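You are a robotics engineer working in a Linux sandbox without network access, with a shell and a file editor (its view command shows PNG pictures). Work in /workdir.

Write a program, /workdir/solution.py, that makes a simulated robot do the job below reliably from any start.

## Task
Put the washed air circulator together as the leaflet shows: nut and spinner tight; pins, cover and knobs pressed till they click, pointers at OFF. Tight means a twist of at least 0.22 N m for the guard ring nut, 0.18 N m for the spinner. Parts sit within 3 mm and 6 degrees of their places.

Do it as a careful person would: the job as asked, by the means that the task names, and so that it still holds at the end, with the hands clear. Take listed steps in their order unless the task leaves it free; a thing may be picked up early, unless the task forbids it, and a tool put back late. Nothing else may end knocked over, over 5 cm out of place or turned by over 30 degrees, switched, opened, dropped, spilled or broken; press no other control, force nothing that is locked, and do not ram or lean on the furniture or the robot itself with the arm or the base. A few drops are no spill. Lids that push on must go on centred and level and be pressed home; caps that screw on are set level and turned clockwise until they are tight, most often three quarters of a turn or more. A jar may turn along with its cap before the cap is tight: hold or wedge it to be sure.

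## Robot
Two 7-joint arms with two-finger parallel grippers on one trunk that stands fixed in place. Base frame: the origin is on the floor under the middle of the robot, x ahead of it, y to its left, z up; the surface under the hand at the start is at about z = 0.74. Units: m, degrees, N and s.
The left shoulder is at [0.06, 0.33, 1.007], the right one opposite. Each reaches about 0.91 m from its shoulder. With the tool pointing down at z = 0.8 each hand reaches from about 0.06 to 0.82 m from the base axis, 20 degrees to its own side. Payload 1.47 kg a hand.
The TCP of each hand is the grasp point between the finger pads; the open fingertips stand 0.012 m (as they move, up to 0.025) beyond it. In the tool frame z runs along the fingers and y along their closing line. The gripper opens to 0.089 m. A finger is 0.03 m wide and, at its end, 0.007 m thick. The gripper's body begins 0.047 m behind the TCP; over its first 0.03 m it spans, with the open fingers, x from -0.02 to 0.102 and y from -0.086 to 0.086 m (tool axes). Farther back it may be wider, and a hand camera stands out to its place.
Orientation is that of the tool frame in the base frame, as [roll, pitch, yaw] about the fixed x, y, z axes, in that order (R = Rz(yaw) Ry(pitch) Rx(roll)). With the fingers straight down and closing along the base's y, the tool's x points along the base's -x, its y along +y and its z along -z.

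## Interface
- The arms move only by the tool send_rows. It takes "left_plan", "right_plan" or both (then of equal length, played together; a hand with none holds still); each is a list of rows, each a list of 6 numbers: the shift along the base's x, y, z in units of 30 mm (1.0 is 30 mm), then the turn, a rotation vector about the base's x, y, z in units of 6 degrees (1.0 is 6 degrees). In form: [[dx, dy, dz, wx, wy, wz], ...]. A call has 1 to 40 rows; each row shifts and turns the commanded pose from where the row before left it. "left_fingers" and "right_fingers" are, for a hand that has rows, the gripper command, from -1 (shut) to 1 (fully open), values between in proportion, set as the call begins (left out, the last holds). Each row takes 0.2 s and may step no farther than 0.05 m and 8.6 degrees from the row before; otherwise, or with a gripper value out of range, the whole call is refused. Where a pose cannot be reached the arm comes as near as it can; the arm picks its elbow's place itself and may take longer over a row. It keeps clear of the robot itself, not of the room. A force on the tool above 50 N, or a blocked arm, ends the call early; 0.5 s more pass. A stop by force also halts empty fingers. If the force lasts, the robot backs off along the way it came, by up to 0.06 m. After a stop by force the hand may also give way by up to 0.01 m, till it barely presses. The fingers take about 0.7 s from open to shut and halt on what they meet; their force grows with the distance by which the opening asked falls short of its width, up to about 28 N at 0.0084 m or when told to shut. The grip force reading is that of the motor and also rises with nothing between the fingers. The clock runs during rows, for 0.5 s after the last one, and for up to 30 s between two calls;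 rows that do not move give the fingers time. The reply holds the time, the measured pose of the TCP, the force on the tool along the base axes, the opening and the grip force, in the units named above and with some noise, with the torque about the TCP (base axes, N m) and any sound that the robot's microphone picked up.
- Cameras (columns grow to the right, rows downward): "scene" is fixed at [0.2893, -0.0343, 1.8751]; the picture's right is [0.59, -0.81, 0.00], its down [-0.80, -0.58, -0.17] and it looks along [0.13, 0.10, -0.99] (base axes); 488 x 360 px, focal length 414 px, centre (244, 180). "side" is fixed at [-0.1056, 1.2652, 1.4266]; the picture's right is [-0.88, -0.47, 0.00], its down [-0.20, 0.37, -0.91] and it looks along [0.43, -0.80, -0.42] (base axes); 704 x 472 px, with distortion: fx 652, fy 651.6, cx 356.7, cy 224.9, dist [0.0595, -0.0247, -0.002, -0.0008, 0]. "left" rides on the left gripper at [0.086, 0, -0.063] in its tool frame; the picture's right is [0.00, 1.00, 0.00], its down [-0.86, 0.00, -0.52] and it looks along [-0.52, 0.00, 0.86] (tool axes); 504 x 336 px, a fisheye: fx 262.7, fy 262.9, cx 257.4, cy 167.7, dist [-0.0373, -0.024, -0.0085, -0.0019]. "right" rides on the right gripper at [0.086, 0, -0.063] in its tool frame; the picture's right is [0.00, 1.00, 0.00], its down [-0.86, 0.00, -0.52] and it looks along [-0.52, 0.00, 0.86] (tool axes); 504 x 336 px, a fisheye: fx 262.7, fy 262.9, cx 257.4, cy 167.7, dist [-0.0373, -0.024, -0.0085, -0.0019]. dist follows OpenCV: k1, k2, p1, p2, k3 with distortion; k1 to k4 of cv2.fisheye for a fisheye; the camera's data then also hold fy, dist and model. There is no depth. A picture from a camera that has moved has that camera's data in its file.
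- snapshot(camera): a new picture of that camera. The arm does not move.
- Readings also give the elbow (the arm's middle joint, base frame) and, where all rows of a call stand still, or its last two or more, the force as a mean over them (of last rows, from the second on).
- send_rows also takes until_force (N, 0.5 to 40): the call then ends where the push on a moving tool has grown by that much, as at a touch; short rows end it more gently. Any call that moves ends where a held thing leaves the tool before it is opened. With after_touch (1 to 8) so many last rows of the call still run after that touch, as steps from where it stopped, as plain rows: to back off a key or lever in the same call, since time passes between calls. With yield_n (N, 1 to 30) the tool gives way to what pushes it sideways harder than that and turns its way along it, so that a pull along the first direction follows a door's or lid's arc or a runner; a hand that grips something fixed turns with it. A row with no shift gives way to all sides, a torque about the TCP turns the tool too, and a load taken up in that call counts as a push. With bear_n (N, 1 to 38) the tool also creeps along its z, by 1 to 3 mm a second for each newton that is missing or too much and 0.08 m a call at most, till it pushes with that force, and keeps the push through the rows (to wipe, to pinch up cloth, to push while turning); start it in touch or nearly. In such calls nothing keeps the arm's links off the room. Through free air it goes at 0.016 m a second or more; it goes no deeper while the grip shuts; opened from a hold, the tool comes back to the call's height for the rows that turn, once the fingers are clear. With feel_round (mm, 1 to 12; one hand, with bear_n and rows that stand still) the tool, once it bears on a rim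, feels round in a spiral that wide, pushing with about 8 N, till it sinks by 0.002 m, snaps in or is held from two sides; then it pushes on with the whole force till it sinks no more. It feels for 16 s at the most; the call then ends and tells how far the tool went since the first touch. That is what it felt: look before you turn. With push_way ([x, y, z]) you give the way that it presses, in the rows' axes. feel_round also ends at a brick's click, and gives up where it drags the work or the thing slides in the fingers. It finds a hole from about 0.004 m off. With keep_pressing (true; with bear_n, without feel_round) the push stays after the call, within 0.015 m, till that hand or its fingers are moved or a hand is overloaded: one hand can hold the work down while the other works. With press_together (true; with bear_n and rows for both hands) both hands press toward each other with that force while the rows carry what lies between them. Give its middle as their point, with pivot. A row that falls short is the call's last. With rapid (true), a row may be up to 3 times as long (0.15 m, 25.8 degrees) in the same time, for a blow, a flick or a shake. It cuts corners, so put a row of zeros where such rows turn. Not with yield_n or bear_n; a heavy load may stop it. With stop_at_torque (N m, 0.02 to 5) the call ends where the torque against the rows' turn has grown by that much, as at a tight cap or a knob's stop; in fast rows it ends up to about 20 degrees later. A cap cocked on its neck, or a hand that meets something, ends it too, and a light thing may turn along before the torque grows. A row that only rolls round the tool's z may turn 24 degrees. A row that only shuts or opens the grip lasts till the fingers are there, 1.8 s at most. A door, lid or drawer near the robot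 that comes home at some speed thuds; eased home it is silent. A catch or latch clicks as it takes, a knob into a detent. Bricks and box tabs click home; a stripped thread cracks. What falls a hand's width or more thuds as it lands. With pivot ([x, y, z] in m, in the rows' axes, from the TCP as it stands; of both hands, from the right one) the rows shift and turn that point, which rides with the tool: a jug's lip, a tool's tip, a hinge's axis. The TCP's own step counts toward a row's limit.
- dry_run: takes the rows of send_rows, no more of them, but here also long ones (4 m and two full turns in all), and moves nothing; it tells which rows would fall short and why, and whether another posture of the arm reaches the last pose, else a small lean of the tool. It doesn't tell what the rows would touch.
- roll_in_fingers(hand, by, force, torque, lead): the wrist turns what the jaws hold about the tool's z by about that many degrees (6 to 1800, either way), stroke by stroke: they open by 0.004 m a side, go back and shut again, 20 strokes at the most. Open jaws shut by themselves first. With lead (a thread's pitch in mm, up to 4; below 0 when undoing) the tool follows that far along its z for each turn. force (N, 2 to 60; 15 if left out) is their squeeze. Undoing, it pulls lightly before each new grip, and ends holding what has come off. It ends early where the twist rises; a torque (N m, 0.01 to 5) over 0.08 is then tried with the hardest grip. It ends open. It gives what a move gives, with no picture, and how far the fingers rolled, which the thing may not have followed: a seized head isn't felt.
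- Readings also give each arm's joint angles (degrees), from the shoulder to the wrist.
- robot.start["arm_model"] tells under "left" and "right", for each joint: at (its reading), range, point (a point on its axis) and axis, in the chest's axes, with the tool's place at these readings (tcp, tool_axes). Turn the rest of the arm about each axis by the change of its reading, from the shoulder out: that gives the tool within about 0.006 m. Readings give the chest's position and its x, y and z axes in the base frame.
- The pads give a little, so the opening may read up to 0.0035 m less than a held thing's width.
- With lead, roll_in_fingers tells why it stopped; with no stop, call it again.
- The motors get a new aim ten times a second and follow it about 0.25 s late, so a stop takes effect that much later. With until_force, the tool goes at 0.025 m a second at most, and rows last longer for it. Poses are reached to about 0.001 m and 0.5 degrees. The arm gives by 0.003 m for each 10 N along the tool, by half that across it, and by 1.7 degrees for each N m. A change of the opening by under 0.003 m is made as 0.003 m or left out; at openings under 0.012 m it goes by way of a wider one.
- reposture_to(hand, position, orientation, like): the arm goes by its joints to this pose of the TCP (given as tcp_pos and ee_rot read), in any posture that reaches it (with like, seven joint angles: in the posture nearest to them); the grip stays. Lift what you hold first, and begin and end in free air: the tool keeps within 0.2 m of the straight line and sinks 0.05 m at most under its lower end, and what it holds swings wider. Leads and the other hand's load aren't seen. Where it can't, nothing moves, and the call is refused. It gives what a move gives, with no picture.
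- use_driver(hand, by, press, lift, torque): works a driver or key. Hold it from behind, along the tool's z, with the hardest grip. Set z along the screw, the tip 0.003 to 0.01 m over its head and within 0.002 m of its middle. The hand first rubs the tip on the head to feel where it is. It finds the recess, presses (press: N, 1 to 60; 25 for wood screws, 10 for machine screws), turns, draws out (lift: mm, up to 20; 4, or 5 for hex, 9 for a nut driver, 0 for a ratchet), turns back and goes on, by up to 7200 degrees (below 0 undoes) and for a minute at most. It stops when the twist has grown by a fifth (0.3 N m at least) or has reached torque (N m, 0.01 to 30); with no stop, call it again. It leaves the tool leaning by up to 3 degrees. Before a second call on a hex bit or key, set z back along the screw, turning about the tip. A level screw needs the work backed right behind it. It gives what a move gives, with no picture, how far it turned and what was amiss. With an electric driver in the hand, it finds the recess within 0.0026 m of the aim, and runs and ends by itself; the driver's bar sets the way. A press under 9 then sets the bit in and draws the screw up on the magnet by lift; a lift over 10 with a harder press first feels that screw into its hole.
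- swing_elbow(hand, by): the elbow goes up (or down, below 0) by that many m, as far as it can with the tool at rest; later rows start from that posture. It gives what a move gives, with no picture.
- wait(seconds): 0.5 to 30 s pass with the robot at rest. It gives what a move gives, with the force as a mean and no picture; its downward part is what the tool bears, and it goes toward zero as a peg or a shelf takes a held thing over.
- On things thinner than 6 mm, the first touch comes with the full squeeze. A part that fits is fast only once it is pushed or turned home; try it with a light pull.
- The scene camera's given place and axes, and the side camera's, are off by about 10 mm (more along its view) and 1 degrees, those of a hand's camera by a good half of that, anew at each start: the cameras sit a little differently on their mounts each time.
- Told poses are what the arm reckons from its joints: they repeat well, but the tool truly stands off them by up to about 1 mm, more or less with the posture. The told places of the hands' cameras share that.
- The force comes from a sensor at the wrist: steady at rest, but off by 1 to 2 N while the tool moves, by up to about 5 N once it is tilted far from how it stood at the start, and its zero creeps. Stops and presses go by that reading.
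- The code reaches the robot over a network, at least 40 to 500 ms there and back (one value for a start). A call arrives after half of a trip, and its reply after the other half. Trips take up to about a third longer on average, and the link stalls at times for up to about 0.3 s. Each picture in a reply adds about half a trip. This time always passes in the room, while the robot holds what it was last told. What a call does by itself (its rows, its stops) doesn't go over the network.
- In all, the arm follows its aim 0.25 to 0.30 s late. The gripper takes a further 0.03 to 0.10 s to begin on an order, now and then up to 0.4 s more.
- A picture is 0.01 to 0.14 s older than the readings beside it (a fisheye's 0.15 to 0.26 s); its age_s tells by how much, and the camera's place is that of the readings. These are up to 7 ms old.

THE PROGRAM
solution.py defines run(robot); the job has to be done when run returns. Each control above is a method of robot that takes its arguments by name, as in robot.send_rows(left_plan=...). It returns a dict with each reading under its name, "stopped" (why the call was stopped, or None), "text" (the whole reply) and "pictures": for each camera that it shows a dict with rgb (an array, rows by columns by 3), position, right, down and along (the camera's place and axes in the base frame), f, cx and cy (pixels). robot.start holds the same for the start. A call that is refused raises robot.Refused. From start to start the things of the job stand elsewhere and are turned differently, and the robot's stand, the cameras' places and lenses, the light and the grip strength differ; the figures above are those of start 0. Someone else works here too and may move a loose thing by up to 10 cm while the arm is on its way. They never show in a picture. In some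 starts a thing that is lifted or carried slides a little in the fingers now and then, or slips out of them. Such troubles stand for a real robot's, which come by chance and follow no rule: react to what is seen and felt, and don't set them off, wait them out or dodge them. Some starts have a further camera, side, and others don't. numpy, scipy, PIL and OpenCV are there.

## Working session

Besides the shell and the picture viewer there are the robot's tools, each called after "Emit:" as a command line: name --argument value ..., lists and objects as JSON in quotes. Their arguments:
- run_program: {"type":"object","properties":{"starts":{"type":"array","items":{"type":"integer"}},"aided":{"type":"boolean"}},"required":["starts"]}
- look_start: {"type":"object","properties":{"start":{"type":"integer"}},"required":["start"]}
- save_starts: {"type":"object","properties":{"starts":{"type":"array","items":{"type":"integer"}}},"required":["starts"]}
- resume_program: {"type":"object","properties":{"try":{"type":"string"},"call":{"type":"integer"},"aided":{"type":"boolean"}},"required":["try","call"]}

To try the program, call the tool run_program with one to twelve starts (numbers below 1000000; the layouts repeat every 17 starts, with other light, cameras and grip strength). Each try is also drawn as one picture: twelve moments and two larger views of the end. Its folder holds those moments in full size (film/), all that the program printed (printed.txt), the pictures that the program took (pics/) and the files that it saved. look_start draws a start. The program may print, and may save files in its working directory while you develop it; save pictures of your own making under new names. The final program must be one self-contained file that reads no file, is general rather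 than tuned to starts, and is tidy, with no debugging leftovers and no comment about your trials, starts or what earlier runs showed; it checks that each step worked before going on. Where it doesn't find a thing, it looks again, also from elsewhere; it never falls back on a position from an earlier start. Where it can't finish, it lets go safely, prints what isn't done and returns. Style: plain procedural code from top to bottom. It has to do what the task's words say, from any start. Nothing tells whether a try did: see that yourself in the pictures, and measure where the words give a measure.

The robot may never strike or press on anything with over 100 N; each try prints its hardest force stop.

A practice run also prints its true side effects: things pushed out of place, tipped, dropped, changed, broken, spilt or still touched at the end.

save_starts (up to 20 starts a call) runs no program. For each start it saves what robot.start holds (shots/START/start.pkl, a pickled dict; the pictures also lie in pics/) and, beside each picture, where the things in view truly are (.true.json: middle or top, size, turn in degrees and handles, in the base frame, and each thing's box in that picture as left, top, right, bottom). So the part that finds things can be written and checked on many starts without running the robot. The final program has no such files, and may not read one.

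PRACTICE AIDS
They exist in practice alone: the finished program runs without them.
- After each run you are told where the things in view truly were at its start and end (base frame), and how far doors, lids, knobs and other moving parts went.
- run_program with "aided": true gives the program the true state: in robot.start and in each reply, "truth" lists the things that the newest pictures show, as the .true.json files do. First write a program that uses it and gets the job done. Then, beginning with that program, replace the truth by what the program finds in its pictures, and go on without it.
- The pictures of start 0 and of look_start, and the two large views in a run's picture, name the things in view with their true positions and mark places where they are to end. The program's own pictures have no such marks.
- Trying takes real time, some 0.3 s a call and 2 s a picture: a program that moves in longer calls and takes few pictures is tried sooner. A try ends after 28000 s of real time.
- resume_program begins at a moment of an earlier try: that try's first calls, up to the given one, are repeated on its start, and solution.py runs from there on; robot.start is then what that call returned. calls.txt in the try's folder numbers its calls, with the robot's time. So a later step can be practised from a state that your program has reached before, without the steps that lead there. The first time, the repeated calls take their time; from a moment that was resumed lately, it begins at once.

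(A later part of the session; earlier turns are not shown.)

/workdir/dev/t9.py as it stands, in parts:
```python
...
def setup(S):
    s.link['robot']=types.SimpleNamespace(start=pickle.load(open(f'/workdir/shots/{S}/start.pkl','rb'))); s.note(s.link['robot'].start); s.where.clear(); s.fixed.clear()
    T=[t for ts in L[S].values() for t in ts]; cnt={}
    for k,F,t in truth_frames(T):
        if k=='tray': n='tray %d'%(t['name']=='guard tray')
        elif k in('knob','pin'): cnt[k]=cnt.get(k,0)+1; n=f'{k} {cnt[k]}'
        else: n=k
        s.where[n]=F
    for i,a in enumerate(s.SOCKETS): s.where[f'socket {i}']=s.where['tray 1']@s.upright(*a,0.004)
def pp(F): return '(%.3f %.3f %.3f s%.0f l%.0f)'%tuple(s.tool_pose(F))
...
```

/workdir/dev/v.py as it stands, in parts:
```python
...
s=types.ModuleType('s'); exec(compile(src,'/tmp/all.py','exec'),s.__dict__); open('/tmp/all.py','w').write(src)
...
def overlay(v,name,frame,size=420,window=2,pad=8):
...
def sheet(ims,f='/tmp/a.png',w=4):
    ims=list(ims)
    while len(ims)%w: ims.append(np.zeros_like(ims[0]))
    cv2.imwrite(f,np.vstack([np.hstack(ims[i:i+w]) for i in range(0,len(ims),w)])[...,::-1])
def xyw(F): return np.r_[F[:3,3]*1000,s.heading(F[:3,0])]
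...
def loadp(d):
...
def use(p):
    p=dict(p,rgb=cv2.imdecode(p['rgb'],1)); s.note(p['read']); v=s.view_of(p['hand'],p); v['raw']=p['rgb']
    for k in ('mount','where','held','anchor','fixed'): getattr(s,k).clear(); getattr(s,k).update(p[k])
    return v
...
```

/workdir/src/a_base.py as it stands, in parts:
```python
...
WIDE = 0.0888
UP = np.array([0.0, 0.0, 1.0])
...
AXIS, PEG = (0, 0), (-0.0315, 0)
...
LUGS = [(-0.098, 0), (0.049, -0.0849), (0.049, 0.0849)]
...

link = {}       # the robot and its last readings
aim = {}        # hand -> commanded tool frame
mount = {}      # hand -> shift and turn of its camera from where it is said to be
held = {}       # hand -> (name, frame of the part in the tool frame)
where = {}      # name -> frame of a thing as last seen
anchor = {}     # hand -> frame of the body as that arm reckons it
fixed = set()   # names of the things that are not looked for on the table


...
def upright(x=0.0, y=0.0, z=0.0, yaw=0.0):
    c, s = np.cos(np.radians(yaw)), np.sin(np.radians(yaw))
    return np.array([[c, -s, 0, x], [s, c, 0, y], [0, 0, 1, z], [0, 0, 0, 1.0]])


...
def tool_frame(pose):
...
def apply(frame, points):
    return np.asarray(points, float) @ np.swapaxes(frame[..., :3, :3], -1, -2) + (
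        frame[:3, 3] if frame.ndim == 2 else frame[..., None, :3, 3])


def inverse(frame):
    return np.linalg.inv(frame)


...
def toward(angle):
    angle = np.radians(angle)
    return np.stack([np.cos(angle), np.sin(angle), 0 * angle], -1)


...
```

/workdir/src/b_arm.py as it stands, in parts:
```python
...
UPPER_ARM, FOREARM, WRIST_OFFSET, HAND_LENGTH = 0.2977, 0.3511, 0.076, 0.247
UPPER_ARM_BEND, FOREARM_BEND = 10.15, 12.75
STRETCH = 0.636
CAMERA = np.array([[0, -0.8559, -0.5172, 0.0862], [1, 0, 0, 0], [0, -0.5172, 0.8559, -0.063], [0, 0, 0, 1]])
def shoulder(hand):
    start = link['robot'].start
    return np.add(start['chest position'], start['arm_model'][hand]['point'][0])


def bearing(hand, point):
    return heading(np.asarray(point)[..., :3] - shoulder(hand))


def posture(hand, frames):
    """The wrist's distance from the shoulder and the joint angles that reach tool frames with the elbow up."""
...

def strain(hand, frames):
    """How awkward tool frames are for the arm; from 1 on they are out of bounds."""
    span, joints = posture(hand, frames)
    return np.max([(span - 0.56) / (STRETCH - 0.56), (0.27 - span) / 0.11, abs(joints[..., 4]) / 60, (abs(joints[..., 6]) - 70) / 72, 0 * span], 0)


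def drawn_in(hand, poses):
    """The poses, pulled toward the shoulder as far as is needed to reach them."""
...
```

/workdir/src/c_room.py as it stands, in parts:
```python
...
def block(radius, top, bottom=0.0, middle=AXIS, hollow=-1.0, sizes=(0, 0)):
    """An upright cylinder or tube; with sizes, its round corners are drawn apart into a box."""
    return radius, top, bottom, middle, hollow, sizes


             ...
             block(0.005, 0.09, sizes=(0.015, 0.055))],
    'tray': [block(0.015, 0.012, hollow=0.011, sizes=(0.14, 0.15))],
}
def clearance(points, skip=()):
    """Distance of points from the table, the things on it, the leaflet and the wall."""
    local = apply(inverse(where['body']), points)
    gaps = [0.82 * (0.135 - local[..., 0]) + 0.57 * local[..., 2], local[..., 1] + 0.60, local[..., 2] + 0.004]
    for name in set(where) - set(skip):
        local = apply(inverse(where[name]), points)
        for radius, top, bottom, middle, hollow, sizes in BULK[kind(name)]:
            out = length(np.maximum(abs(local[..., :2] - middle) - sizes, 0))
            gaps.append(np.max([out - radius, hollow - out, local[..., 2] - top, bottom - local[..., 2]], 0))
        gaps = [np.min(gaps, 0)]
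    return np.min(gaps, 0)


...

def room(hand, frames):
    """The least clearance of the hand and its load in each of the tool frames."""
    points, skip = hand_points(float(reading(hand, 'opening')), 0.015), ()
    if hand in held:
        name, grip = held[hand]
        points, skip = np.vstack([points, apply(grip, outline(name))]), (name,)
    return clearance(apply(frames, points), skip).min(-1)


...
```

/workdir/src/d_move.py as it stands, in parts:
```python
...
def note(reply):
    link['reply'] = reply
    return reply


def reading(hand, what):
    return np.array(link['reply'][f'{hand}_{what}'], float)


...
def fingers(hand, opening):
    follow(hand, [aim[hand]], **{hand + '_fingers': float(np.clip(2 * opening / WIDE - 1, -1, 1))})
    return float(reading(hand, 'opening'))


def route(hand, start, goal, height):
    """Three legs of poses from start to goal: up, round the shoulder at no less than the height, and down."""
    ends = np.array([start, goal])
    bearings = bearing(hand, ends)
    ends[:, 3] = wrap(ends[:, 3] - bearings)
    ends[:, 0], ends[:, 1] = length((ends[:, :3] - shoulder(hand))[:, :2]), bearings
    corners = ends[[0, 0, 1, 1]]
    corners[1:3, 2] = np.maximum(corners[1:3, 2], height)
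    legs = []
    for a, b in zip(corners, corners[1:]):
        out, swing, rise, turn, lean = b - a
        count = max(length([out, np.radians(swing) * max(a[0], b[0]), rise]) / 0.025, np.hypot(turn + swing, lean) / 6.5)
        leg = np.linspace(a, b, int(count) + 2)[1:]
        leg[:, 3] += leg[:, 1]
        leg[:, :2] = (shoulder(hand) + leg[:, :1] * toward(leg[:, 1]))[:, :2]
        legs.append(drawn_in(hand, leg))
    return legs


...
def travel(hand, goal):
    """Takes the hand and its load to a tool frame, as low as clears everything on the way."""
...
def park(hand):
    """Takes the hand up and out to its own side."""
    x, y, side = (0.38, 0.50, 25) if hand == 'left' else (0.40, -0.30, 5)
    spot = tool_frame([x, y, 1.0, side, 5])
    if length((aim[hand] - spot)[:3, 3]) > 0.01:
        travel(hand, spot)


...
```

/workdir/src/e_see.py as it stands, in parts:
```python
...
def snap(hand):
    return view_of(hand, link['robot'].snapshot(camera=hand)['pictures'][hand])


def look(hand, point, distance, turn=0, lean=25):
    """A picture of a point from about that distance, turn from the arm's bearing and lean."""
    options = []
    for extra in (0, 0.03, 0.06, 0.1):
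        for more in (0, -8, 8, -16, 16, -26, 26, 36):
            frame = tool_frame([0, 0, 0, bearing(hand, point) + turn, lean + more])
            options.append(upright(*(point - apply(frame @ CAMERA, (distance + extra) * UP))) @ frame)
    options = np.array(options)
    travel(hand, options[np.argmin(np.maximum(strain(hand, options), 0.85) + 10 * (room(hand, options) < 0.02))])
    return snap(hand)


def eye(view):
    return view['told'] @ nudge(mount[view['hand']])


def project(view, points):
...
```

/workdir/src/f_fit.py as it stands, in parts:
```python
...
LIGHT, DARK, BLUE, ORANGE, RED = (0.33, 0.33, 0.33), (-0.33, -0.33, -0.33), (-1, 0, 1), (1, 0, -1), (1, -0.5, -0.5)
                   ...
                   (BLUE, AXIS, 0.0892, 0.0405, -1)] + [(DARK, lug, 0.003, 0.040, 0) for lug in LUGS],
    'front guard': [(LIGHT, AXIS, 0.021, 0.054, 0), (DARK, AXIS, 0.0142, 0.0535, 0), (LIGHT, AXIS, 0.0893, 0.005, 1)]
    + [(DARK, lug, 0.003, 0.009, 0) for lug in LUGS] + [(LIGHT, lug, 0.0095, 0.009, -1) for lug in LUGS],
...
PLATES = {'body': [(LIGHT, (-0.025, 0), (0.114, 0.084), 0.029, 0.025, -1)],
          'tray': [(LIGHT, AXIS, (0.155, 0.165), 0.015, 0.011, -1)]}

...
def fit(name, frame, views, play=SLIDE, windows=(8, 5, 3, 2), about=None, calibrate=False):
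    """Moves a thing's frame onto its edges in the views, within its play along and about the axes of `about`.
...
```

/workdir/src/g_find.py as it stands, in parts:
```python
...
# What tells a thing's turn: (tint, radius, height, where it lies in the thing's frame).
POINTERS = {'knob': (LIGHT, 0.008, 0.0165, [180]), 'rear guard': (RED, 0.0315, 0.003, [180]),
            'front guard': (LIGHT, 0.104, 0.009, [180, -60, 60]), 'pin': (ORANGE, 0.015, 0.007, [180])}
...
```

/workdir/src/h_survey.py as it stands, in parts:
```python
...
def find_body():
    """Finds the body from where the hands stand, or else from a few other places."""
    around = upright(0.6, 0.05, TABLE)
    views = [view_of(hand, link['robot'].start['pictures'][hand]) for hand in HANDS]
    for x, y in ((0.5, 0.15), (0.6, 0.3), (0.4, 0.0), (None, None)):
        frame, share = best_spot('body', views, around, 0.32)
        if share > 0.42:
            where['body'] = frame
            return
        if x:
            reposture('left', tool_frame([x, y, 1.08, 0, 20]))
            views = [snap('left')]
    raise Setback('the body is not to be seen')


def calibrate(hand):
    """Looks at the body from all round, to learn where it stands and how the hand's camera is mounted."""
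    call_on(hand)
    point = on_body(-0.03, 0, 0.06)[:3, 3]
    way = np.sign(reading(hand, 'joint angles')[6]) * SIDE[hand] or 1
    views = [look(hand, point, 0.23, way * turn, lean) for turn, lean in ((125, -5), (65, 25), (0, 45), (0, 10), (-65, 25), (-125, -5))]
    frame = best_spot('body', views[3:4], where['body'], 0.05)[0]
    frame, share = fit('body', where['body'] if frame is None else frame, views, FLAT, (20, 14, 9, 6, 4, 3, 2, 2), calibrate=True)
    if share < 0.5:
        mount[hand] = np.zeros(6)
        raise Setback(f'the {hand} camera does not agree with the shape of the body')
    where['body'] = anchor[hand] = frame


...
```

View /tmp/a.png

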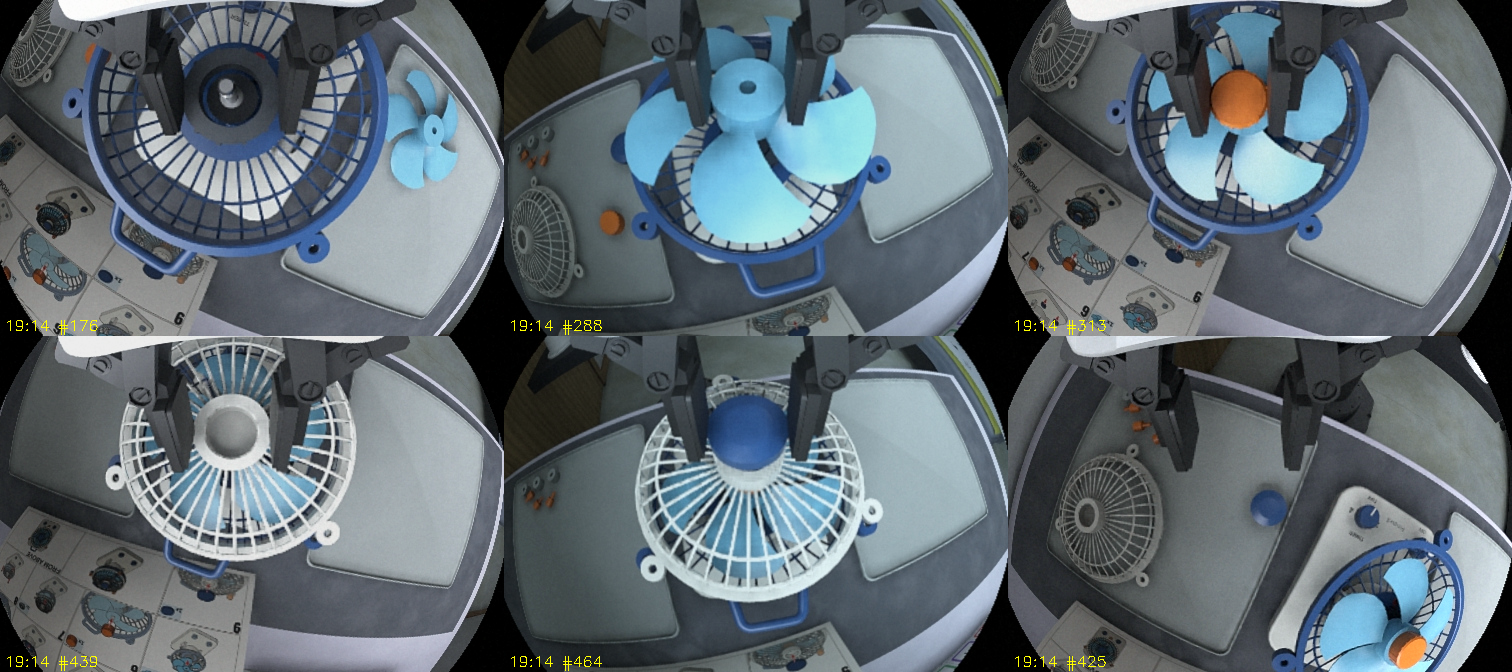

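```bash
cd /workdir && cp -r src src_old19 && python - <<'E'
import re
def sub(f,a,b):
    t=open(f).read(); assert t.count(a)==1,(f,a,t.count(a)); open(f,'w').write(t.replace(a,b))
sub('src/a_base.py',"""link = {}       # the robot and its last readings
aim = {}        # hand -> commanded tool frame
mount = {}      # hand -> shift and turn of its camera from where it is said to be
held = {}       # hand -> (name, frame of the part in the tool frame)
where = {}      # name -> frame of a thing as last seen
anchor = {}     # hand -> frame of the body as that arm reckons it
fixed = set()   # names of the things that are not looked for on the table
""","""link = {}       # the robot, its last readings, the clicks heard and the frame of the bench
aim = {}        # hand -> commanded tool frame
mount = {}      # hand -> shift and turn of its camera from where it is said to be
held = {}       # hand -> (name, frame of the part in the tool frame)
where = {}      # name -> frame of a thing as last seen
fixed = set()   # the body and the parts that sit on it
fast = set()    # the parts that have clicked home or are tight
turns = {}      # name -> degrees by which a threaded part has been turned on
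""")
t=open('src/b_arm.py').read()
i=t.index('def strain(')
t=t[:i]+'''def wall_gap(hand, joints):
    """How much nearer the elbow may come to the wall on the right."""
    swing, pitch = np.radians(joints[..., 0]), np.radians(joints[..., 1] + UPPER_ARM_BEND)
    return shoulder(hand)[1] + UPPER_ARM * np.sin(pitch) * np.sin(swing) - link['bench'][1, 3] + 0.497


def strain(hand, frames):
    """How awkward tool frames are for the arm; from 1 on they are out of bounds."""
    span, joints = posture(hand, frames)
    return np.max([(span - 0.56) / (STRETCH - 0.56), (0.30 - span) / 0.10, 1 - wall_gap(hand, joints) / 0.016,
                   abs(joints[..., 4]) / 60, (abs(joints[..., 6]) - 70) / 72, 0 * span], 0)


def within_reach(hand, poses):
    """The poses, shifted toward the shoulder if they are too far, and away from it if the elbow would meet the wall."""
    poses = np.array(poses, float)
    for _ in range(5):
        span, joints = posture(hand, tool_frame(poses))
        shift = np.clip(-4 * wall_gap(hand, joints), 0, 0.04) * (joints[..., 0] > 0) - np.maximum(span - STRETCH, 0)
        poses[..., :3] += shift[..., None] * toward(bearing(hand, poses))
    return poses


def fingertip(opening):
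    """How far the fingertips stand beyond the TCP."""
    return np.sqrt(0.055 ** 2 - (opening / 2 - 0.009) ** 2) - 0.0297


def finger_points(opening, step):
    """Points on the outside of both fingers, in the tool frame."""
    across = np.linspace(-0.015, 0.015, round(0.03 / step) + 1)
    points = [(x, y, 0) for x in across for y in (0, 0.0035)]
    for back in np.arange(0, min(10 * step, 0.046), step):
        points += [(x, 0.007 + 0.41 * back, -back) for x in across] + [(x, 0, -back) for x in (-0.015, 0.015)]
    points = np.add(points, [0, opening / 2, fingertip(opening)])
    return np.vstack([points, points * [1, -1, 1]])


def hand_points(opening, step):
    """Points on the fingers and, with some room to spare, on the gripper, its camera and the wrist."""
    points = [(x, y, -0.043) for x in (-0.023, 0.023) for y in np.linspace(-1, 1, 9) * (0.063 + 0.3 * opening)]
    points += [(x, y, z) for x, z in ((0.045, -0.07), (0.07, -0.06), (0.106, -0.045), (0.117, -0.085)) for y in (-0.022, 0, 0.022)]
    points += [0.053 * toward(a) - back * UP for a in range(0, 360, 45) for back in (0.095, 0.14, 0.19, 0.24, 0.29)]
    return np.vstack([finger_points(opening, step), points])


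'''
open('src/b_arm.py','w').write(t)
sub('src/c_room.py',"""    'tray': [block(0.015, 0.012, hollow=0.011, sizes=(0.14, 0.15))],""","""    'tray': [block(0.015, 0.012, hollow=0.011, sizes=(0.14, 0.15)), block(0.015, 0, -0.01, sizes=(0.14, 0.15))],""")
sub('src/c_room.py',"local = apply(inverse(where['body']), points)","local = apply(inverse(link['bench']), points)")
sub('src/c_room.py','''def room(hand, frames):
    """The least clearance of the hand and its load in each of the tool frames."""
    points, skip = hand_points(float(reading(hand, 'opening')), 0.015), ()''','''def room(hand, frames, opening=None):
    """The least clearance of the hand and its load in each of the tool frames."""
    points, skip = hand_points(opening or float(reading(hand, 'opening')), 0.015), ()''')
sub('src/d_move.py',"drawn_in(hand, leg)","within_reach(hand, leg)")
sub('src/d_move.py',"""    link['reply'] = reply
""","""    link['reply'] = reply
    link['clicks'] = link.get('clicks', 0) + ('snap' in str(reply.get('heard')))
""")
sub('src/d_move.py',"(0.40, -0.30, 5)","(0.50, -0.31, 3)")
t=open('src/e_see.py').read()
i,j=t.index('def look('),t.index('def eye(')
t=t[:i]+'''def look(hand, point, distance, turn=0, lean=25):
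    """A picture of a point from about that distance, turn from the arm's bearing and lean."""
    options = []
    for share in (1, 0.6, 0.2):
        for extra in (0, 0.03, 0.06, 0.1):
            for more in (0, -8, 8, -16, 16, -26, 26, 36, -36):
                frame = tool_frame([0, 0, 0, bearing(hand, point) + share * turn, min(lean + more, 66)])
                options.append(upright(*(point - apply(frame @ CAMERA, (distance + extra) * UP))) @ frame)
    options = np.array(options)
    travel(hand, options[np.argmin(np.maximum(strain(hand, options), 0.85) + 10 * (room(hand, options, WIDE) < 0.02))])
    if reading(hand, 'opening') < WIDE - 0.005:
        fingers(hand, WIDE)
    return snap(hand)


'''+t[j:]
open('src/e_see.py','w').write(t)
sub('src/f_fit.py',"""    'front guard': [(LIGHT, AXIS, 0.021""","""    'rim': [(BLUE, AXIS, 0.0892, 0.0405, -1)] + [(DARK, lug, 0.003, 0.040, 0) for lug in LUGS]
    + [(BLUE, lug, 0.0095, 0.040, -1) for lug in LUGS],
    'front guard': [(LIGHT, AXIS, 0.021""")
sub('src/f_fit.py',"""          'tray': [(LIGHT, AXIS, (0.155, 0.165), 0.015, 0.011, -1)]}""","""          'tray': [(LIGHT, AXIS, (0.155, 0.165), 0.015, 0.011, -1)],
          'pointer': [(LIGHT, (-0.0076, 0), (0.0055, 0.0013), 0.0013, 0.0174, 0)]}""")
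sub('src/g_find.py',"(LIGHT, 0.008, 0.0165, [180])","(LIGHT, 0.008, 0.0174, [180])")
sub('src/h_survey.py',"            where['body'] = frame\n            return","            where['body'] = link['bench'] = frame\n            return")
sub('src/h_survey.py',"where['body'] = anchor[hand] = frame","where['body'] = link['bench'] = frame")
E
cat > /tmp/i.py <<'E'
E
cd dev; cat > t18.py <<'E'
from v import *
import sys
P=loadp('19:14'); ims=[]
for c in (176,288,313,425):
    v=use(P[c]); s.link['bench']=s.where['body']
    F,q=s.fit('rim',s.where['rear guard'],[v],s.FLAT,(14,10,6,4,3,2)); print(c,xyw(s.where['rear guard']),xyw(F),q); ims.append(overlay(v,'rim',F,600))
sheet(ims,w=2)
E
sed -i "s/for k in ('mount','where','held','anchor','fixed'): getattr(s,k).clear(); getattr(s,k).update(p\[k\])/for k in ('mount','where','held','fixed'): getattr(s,k).clear(); getattr(s,k).update(p[k])\n    s.link['bench']=p.get('bench',p['where'].get('body'))/" v.py; sed -i "s/    for i,a in enumerate(s.SOCKETS)/    s.link['bench']=s.where['body']\n    for i,a in enumerate(s.SOCKETS)/" t9.py; python t18.py
```

```text
176 [719.96  90.07 841.86   0.07] [718.62  88.28 841.87  -0.94] 0.5094339622641509
288 [719.96  90.07 841.86   0.07] [719.47  90.13 841.87  -1.27] 0.4244604316546763
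313 [719.96  90.07 841.86   0.07] [719.21  90.67 841.86  -1.11] 0.6190476190476191
425 [719.96  90.07 841.86   0.07] [720.21  88.65 841.87  -5.43] 0.8
```

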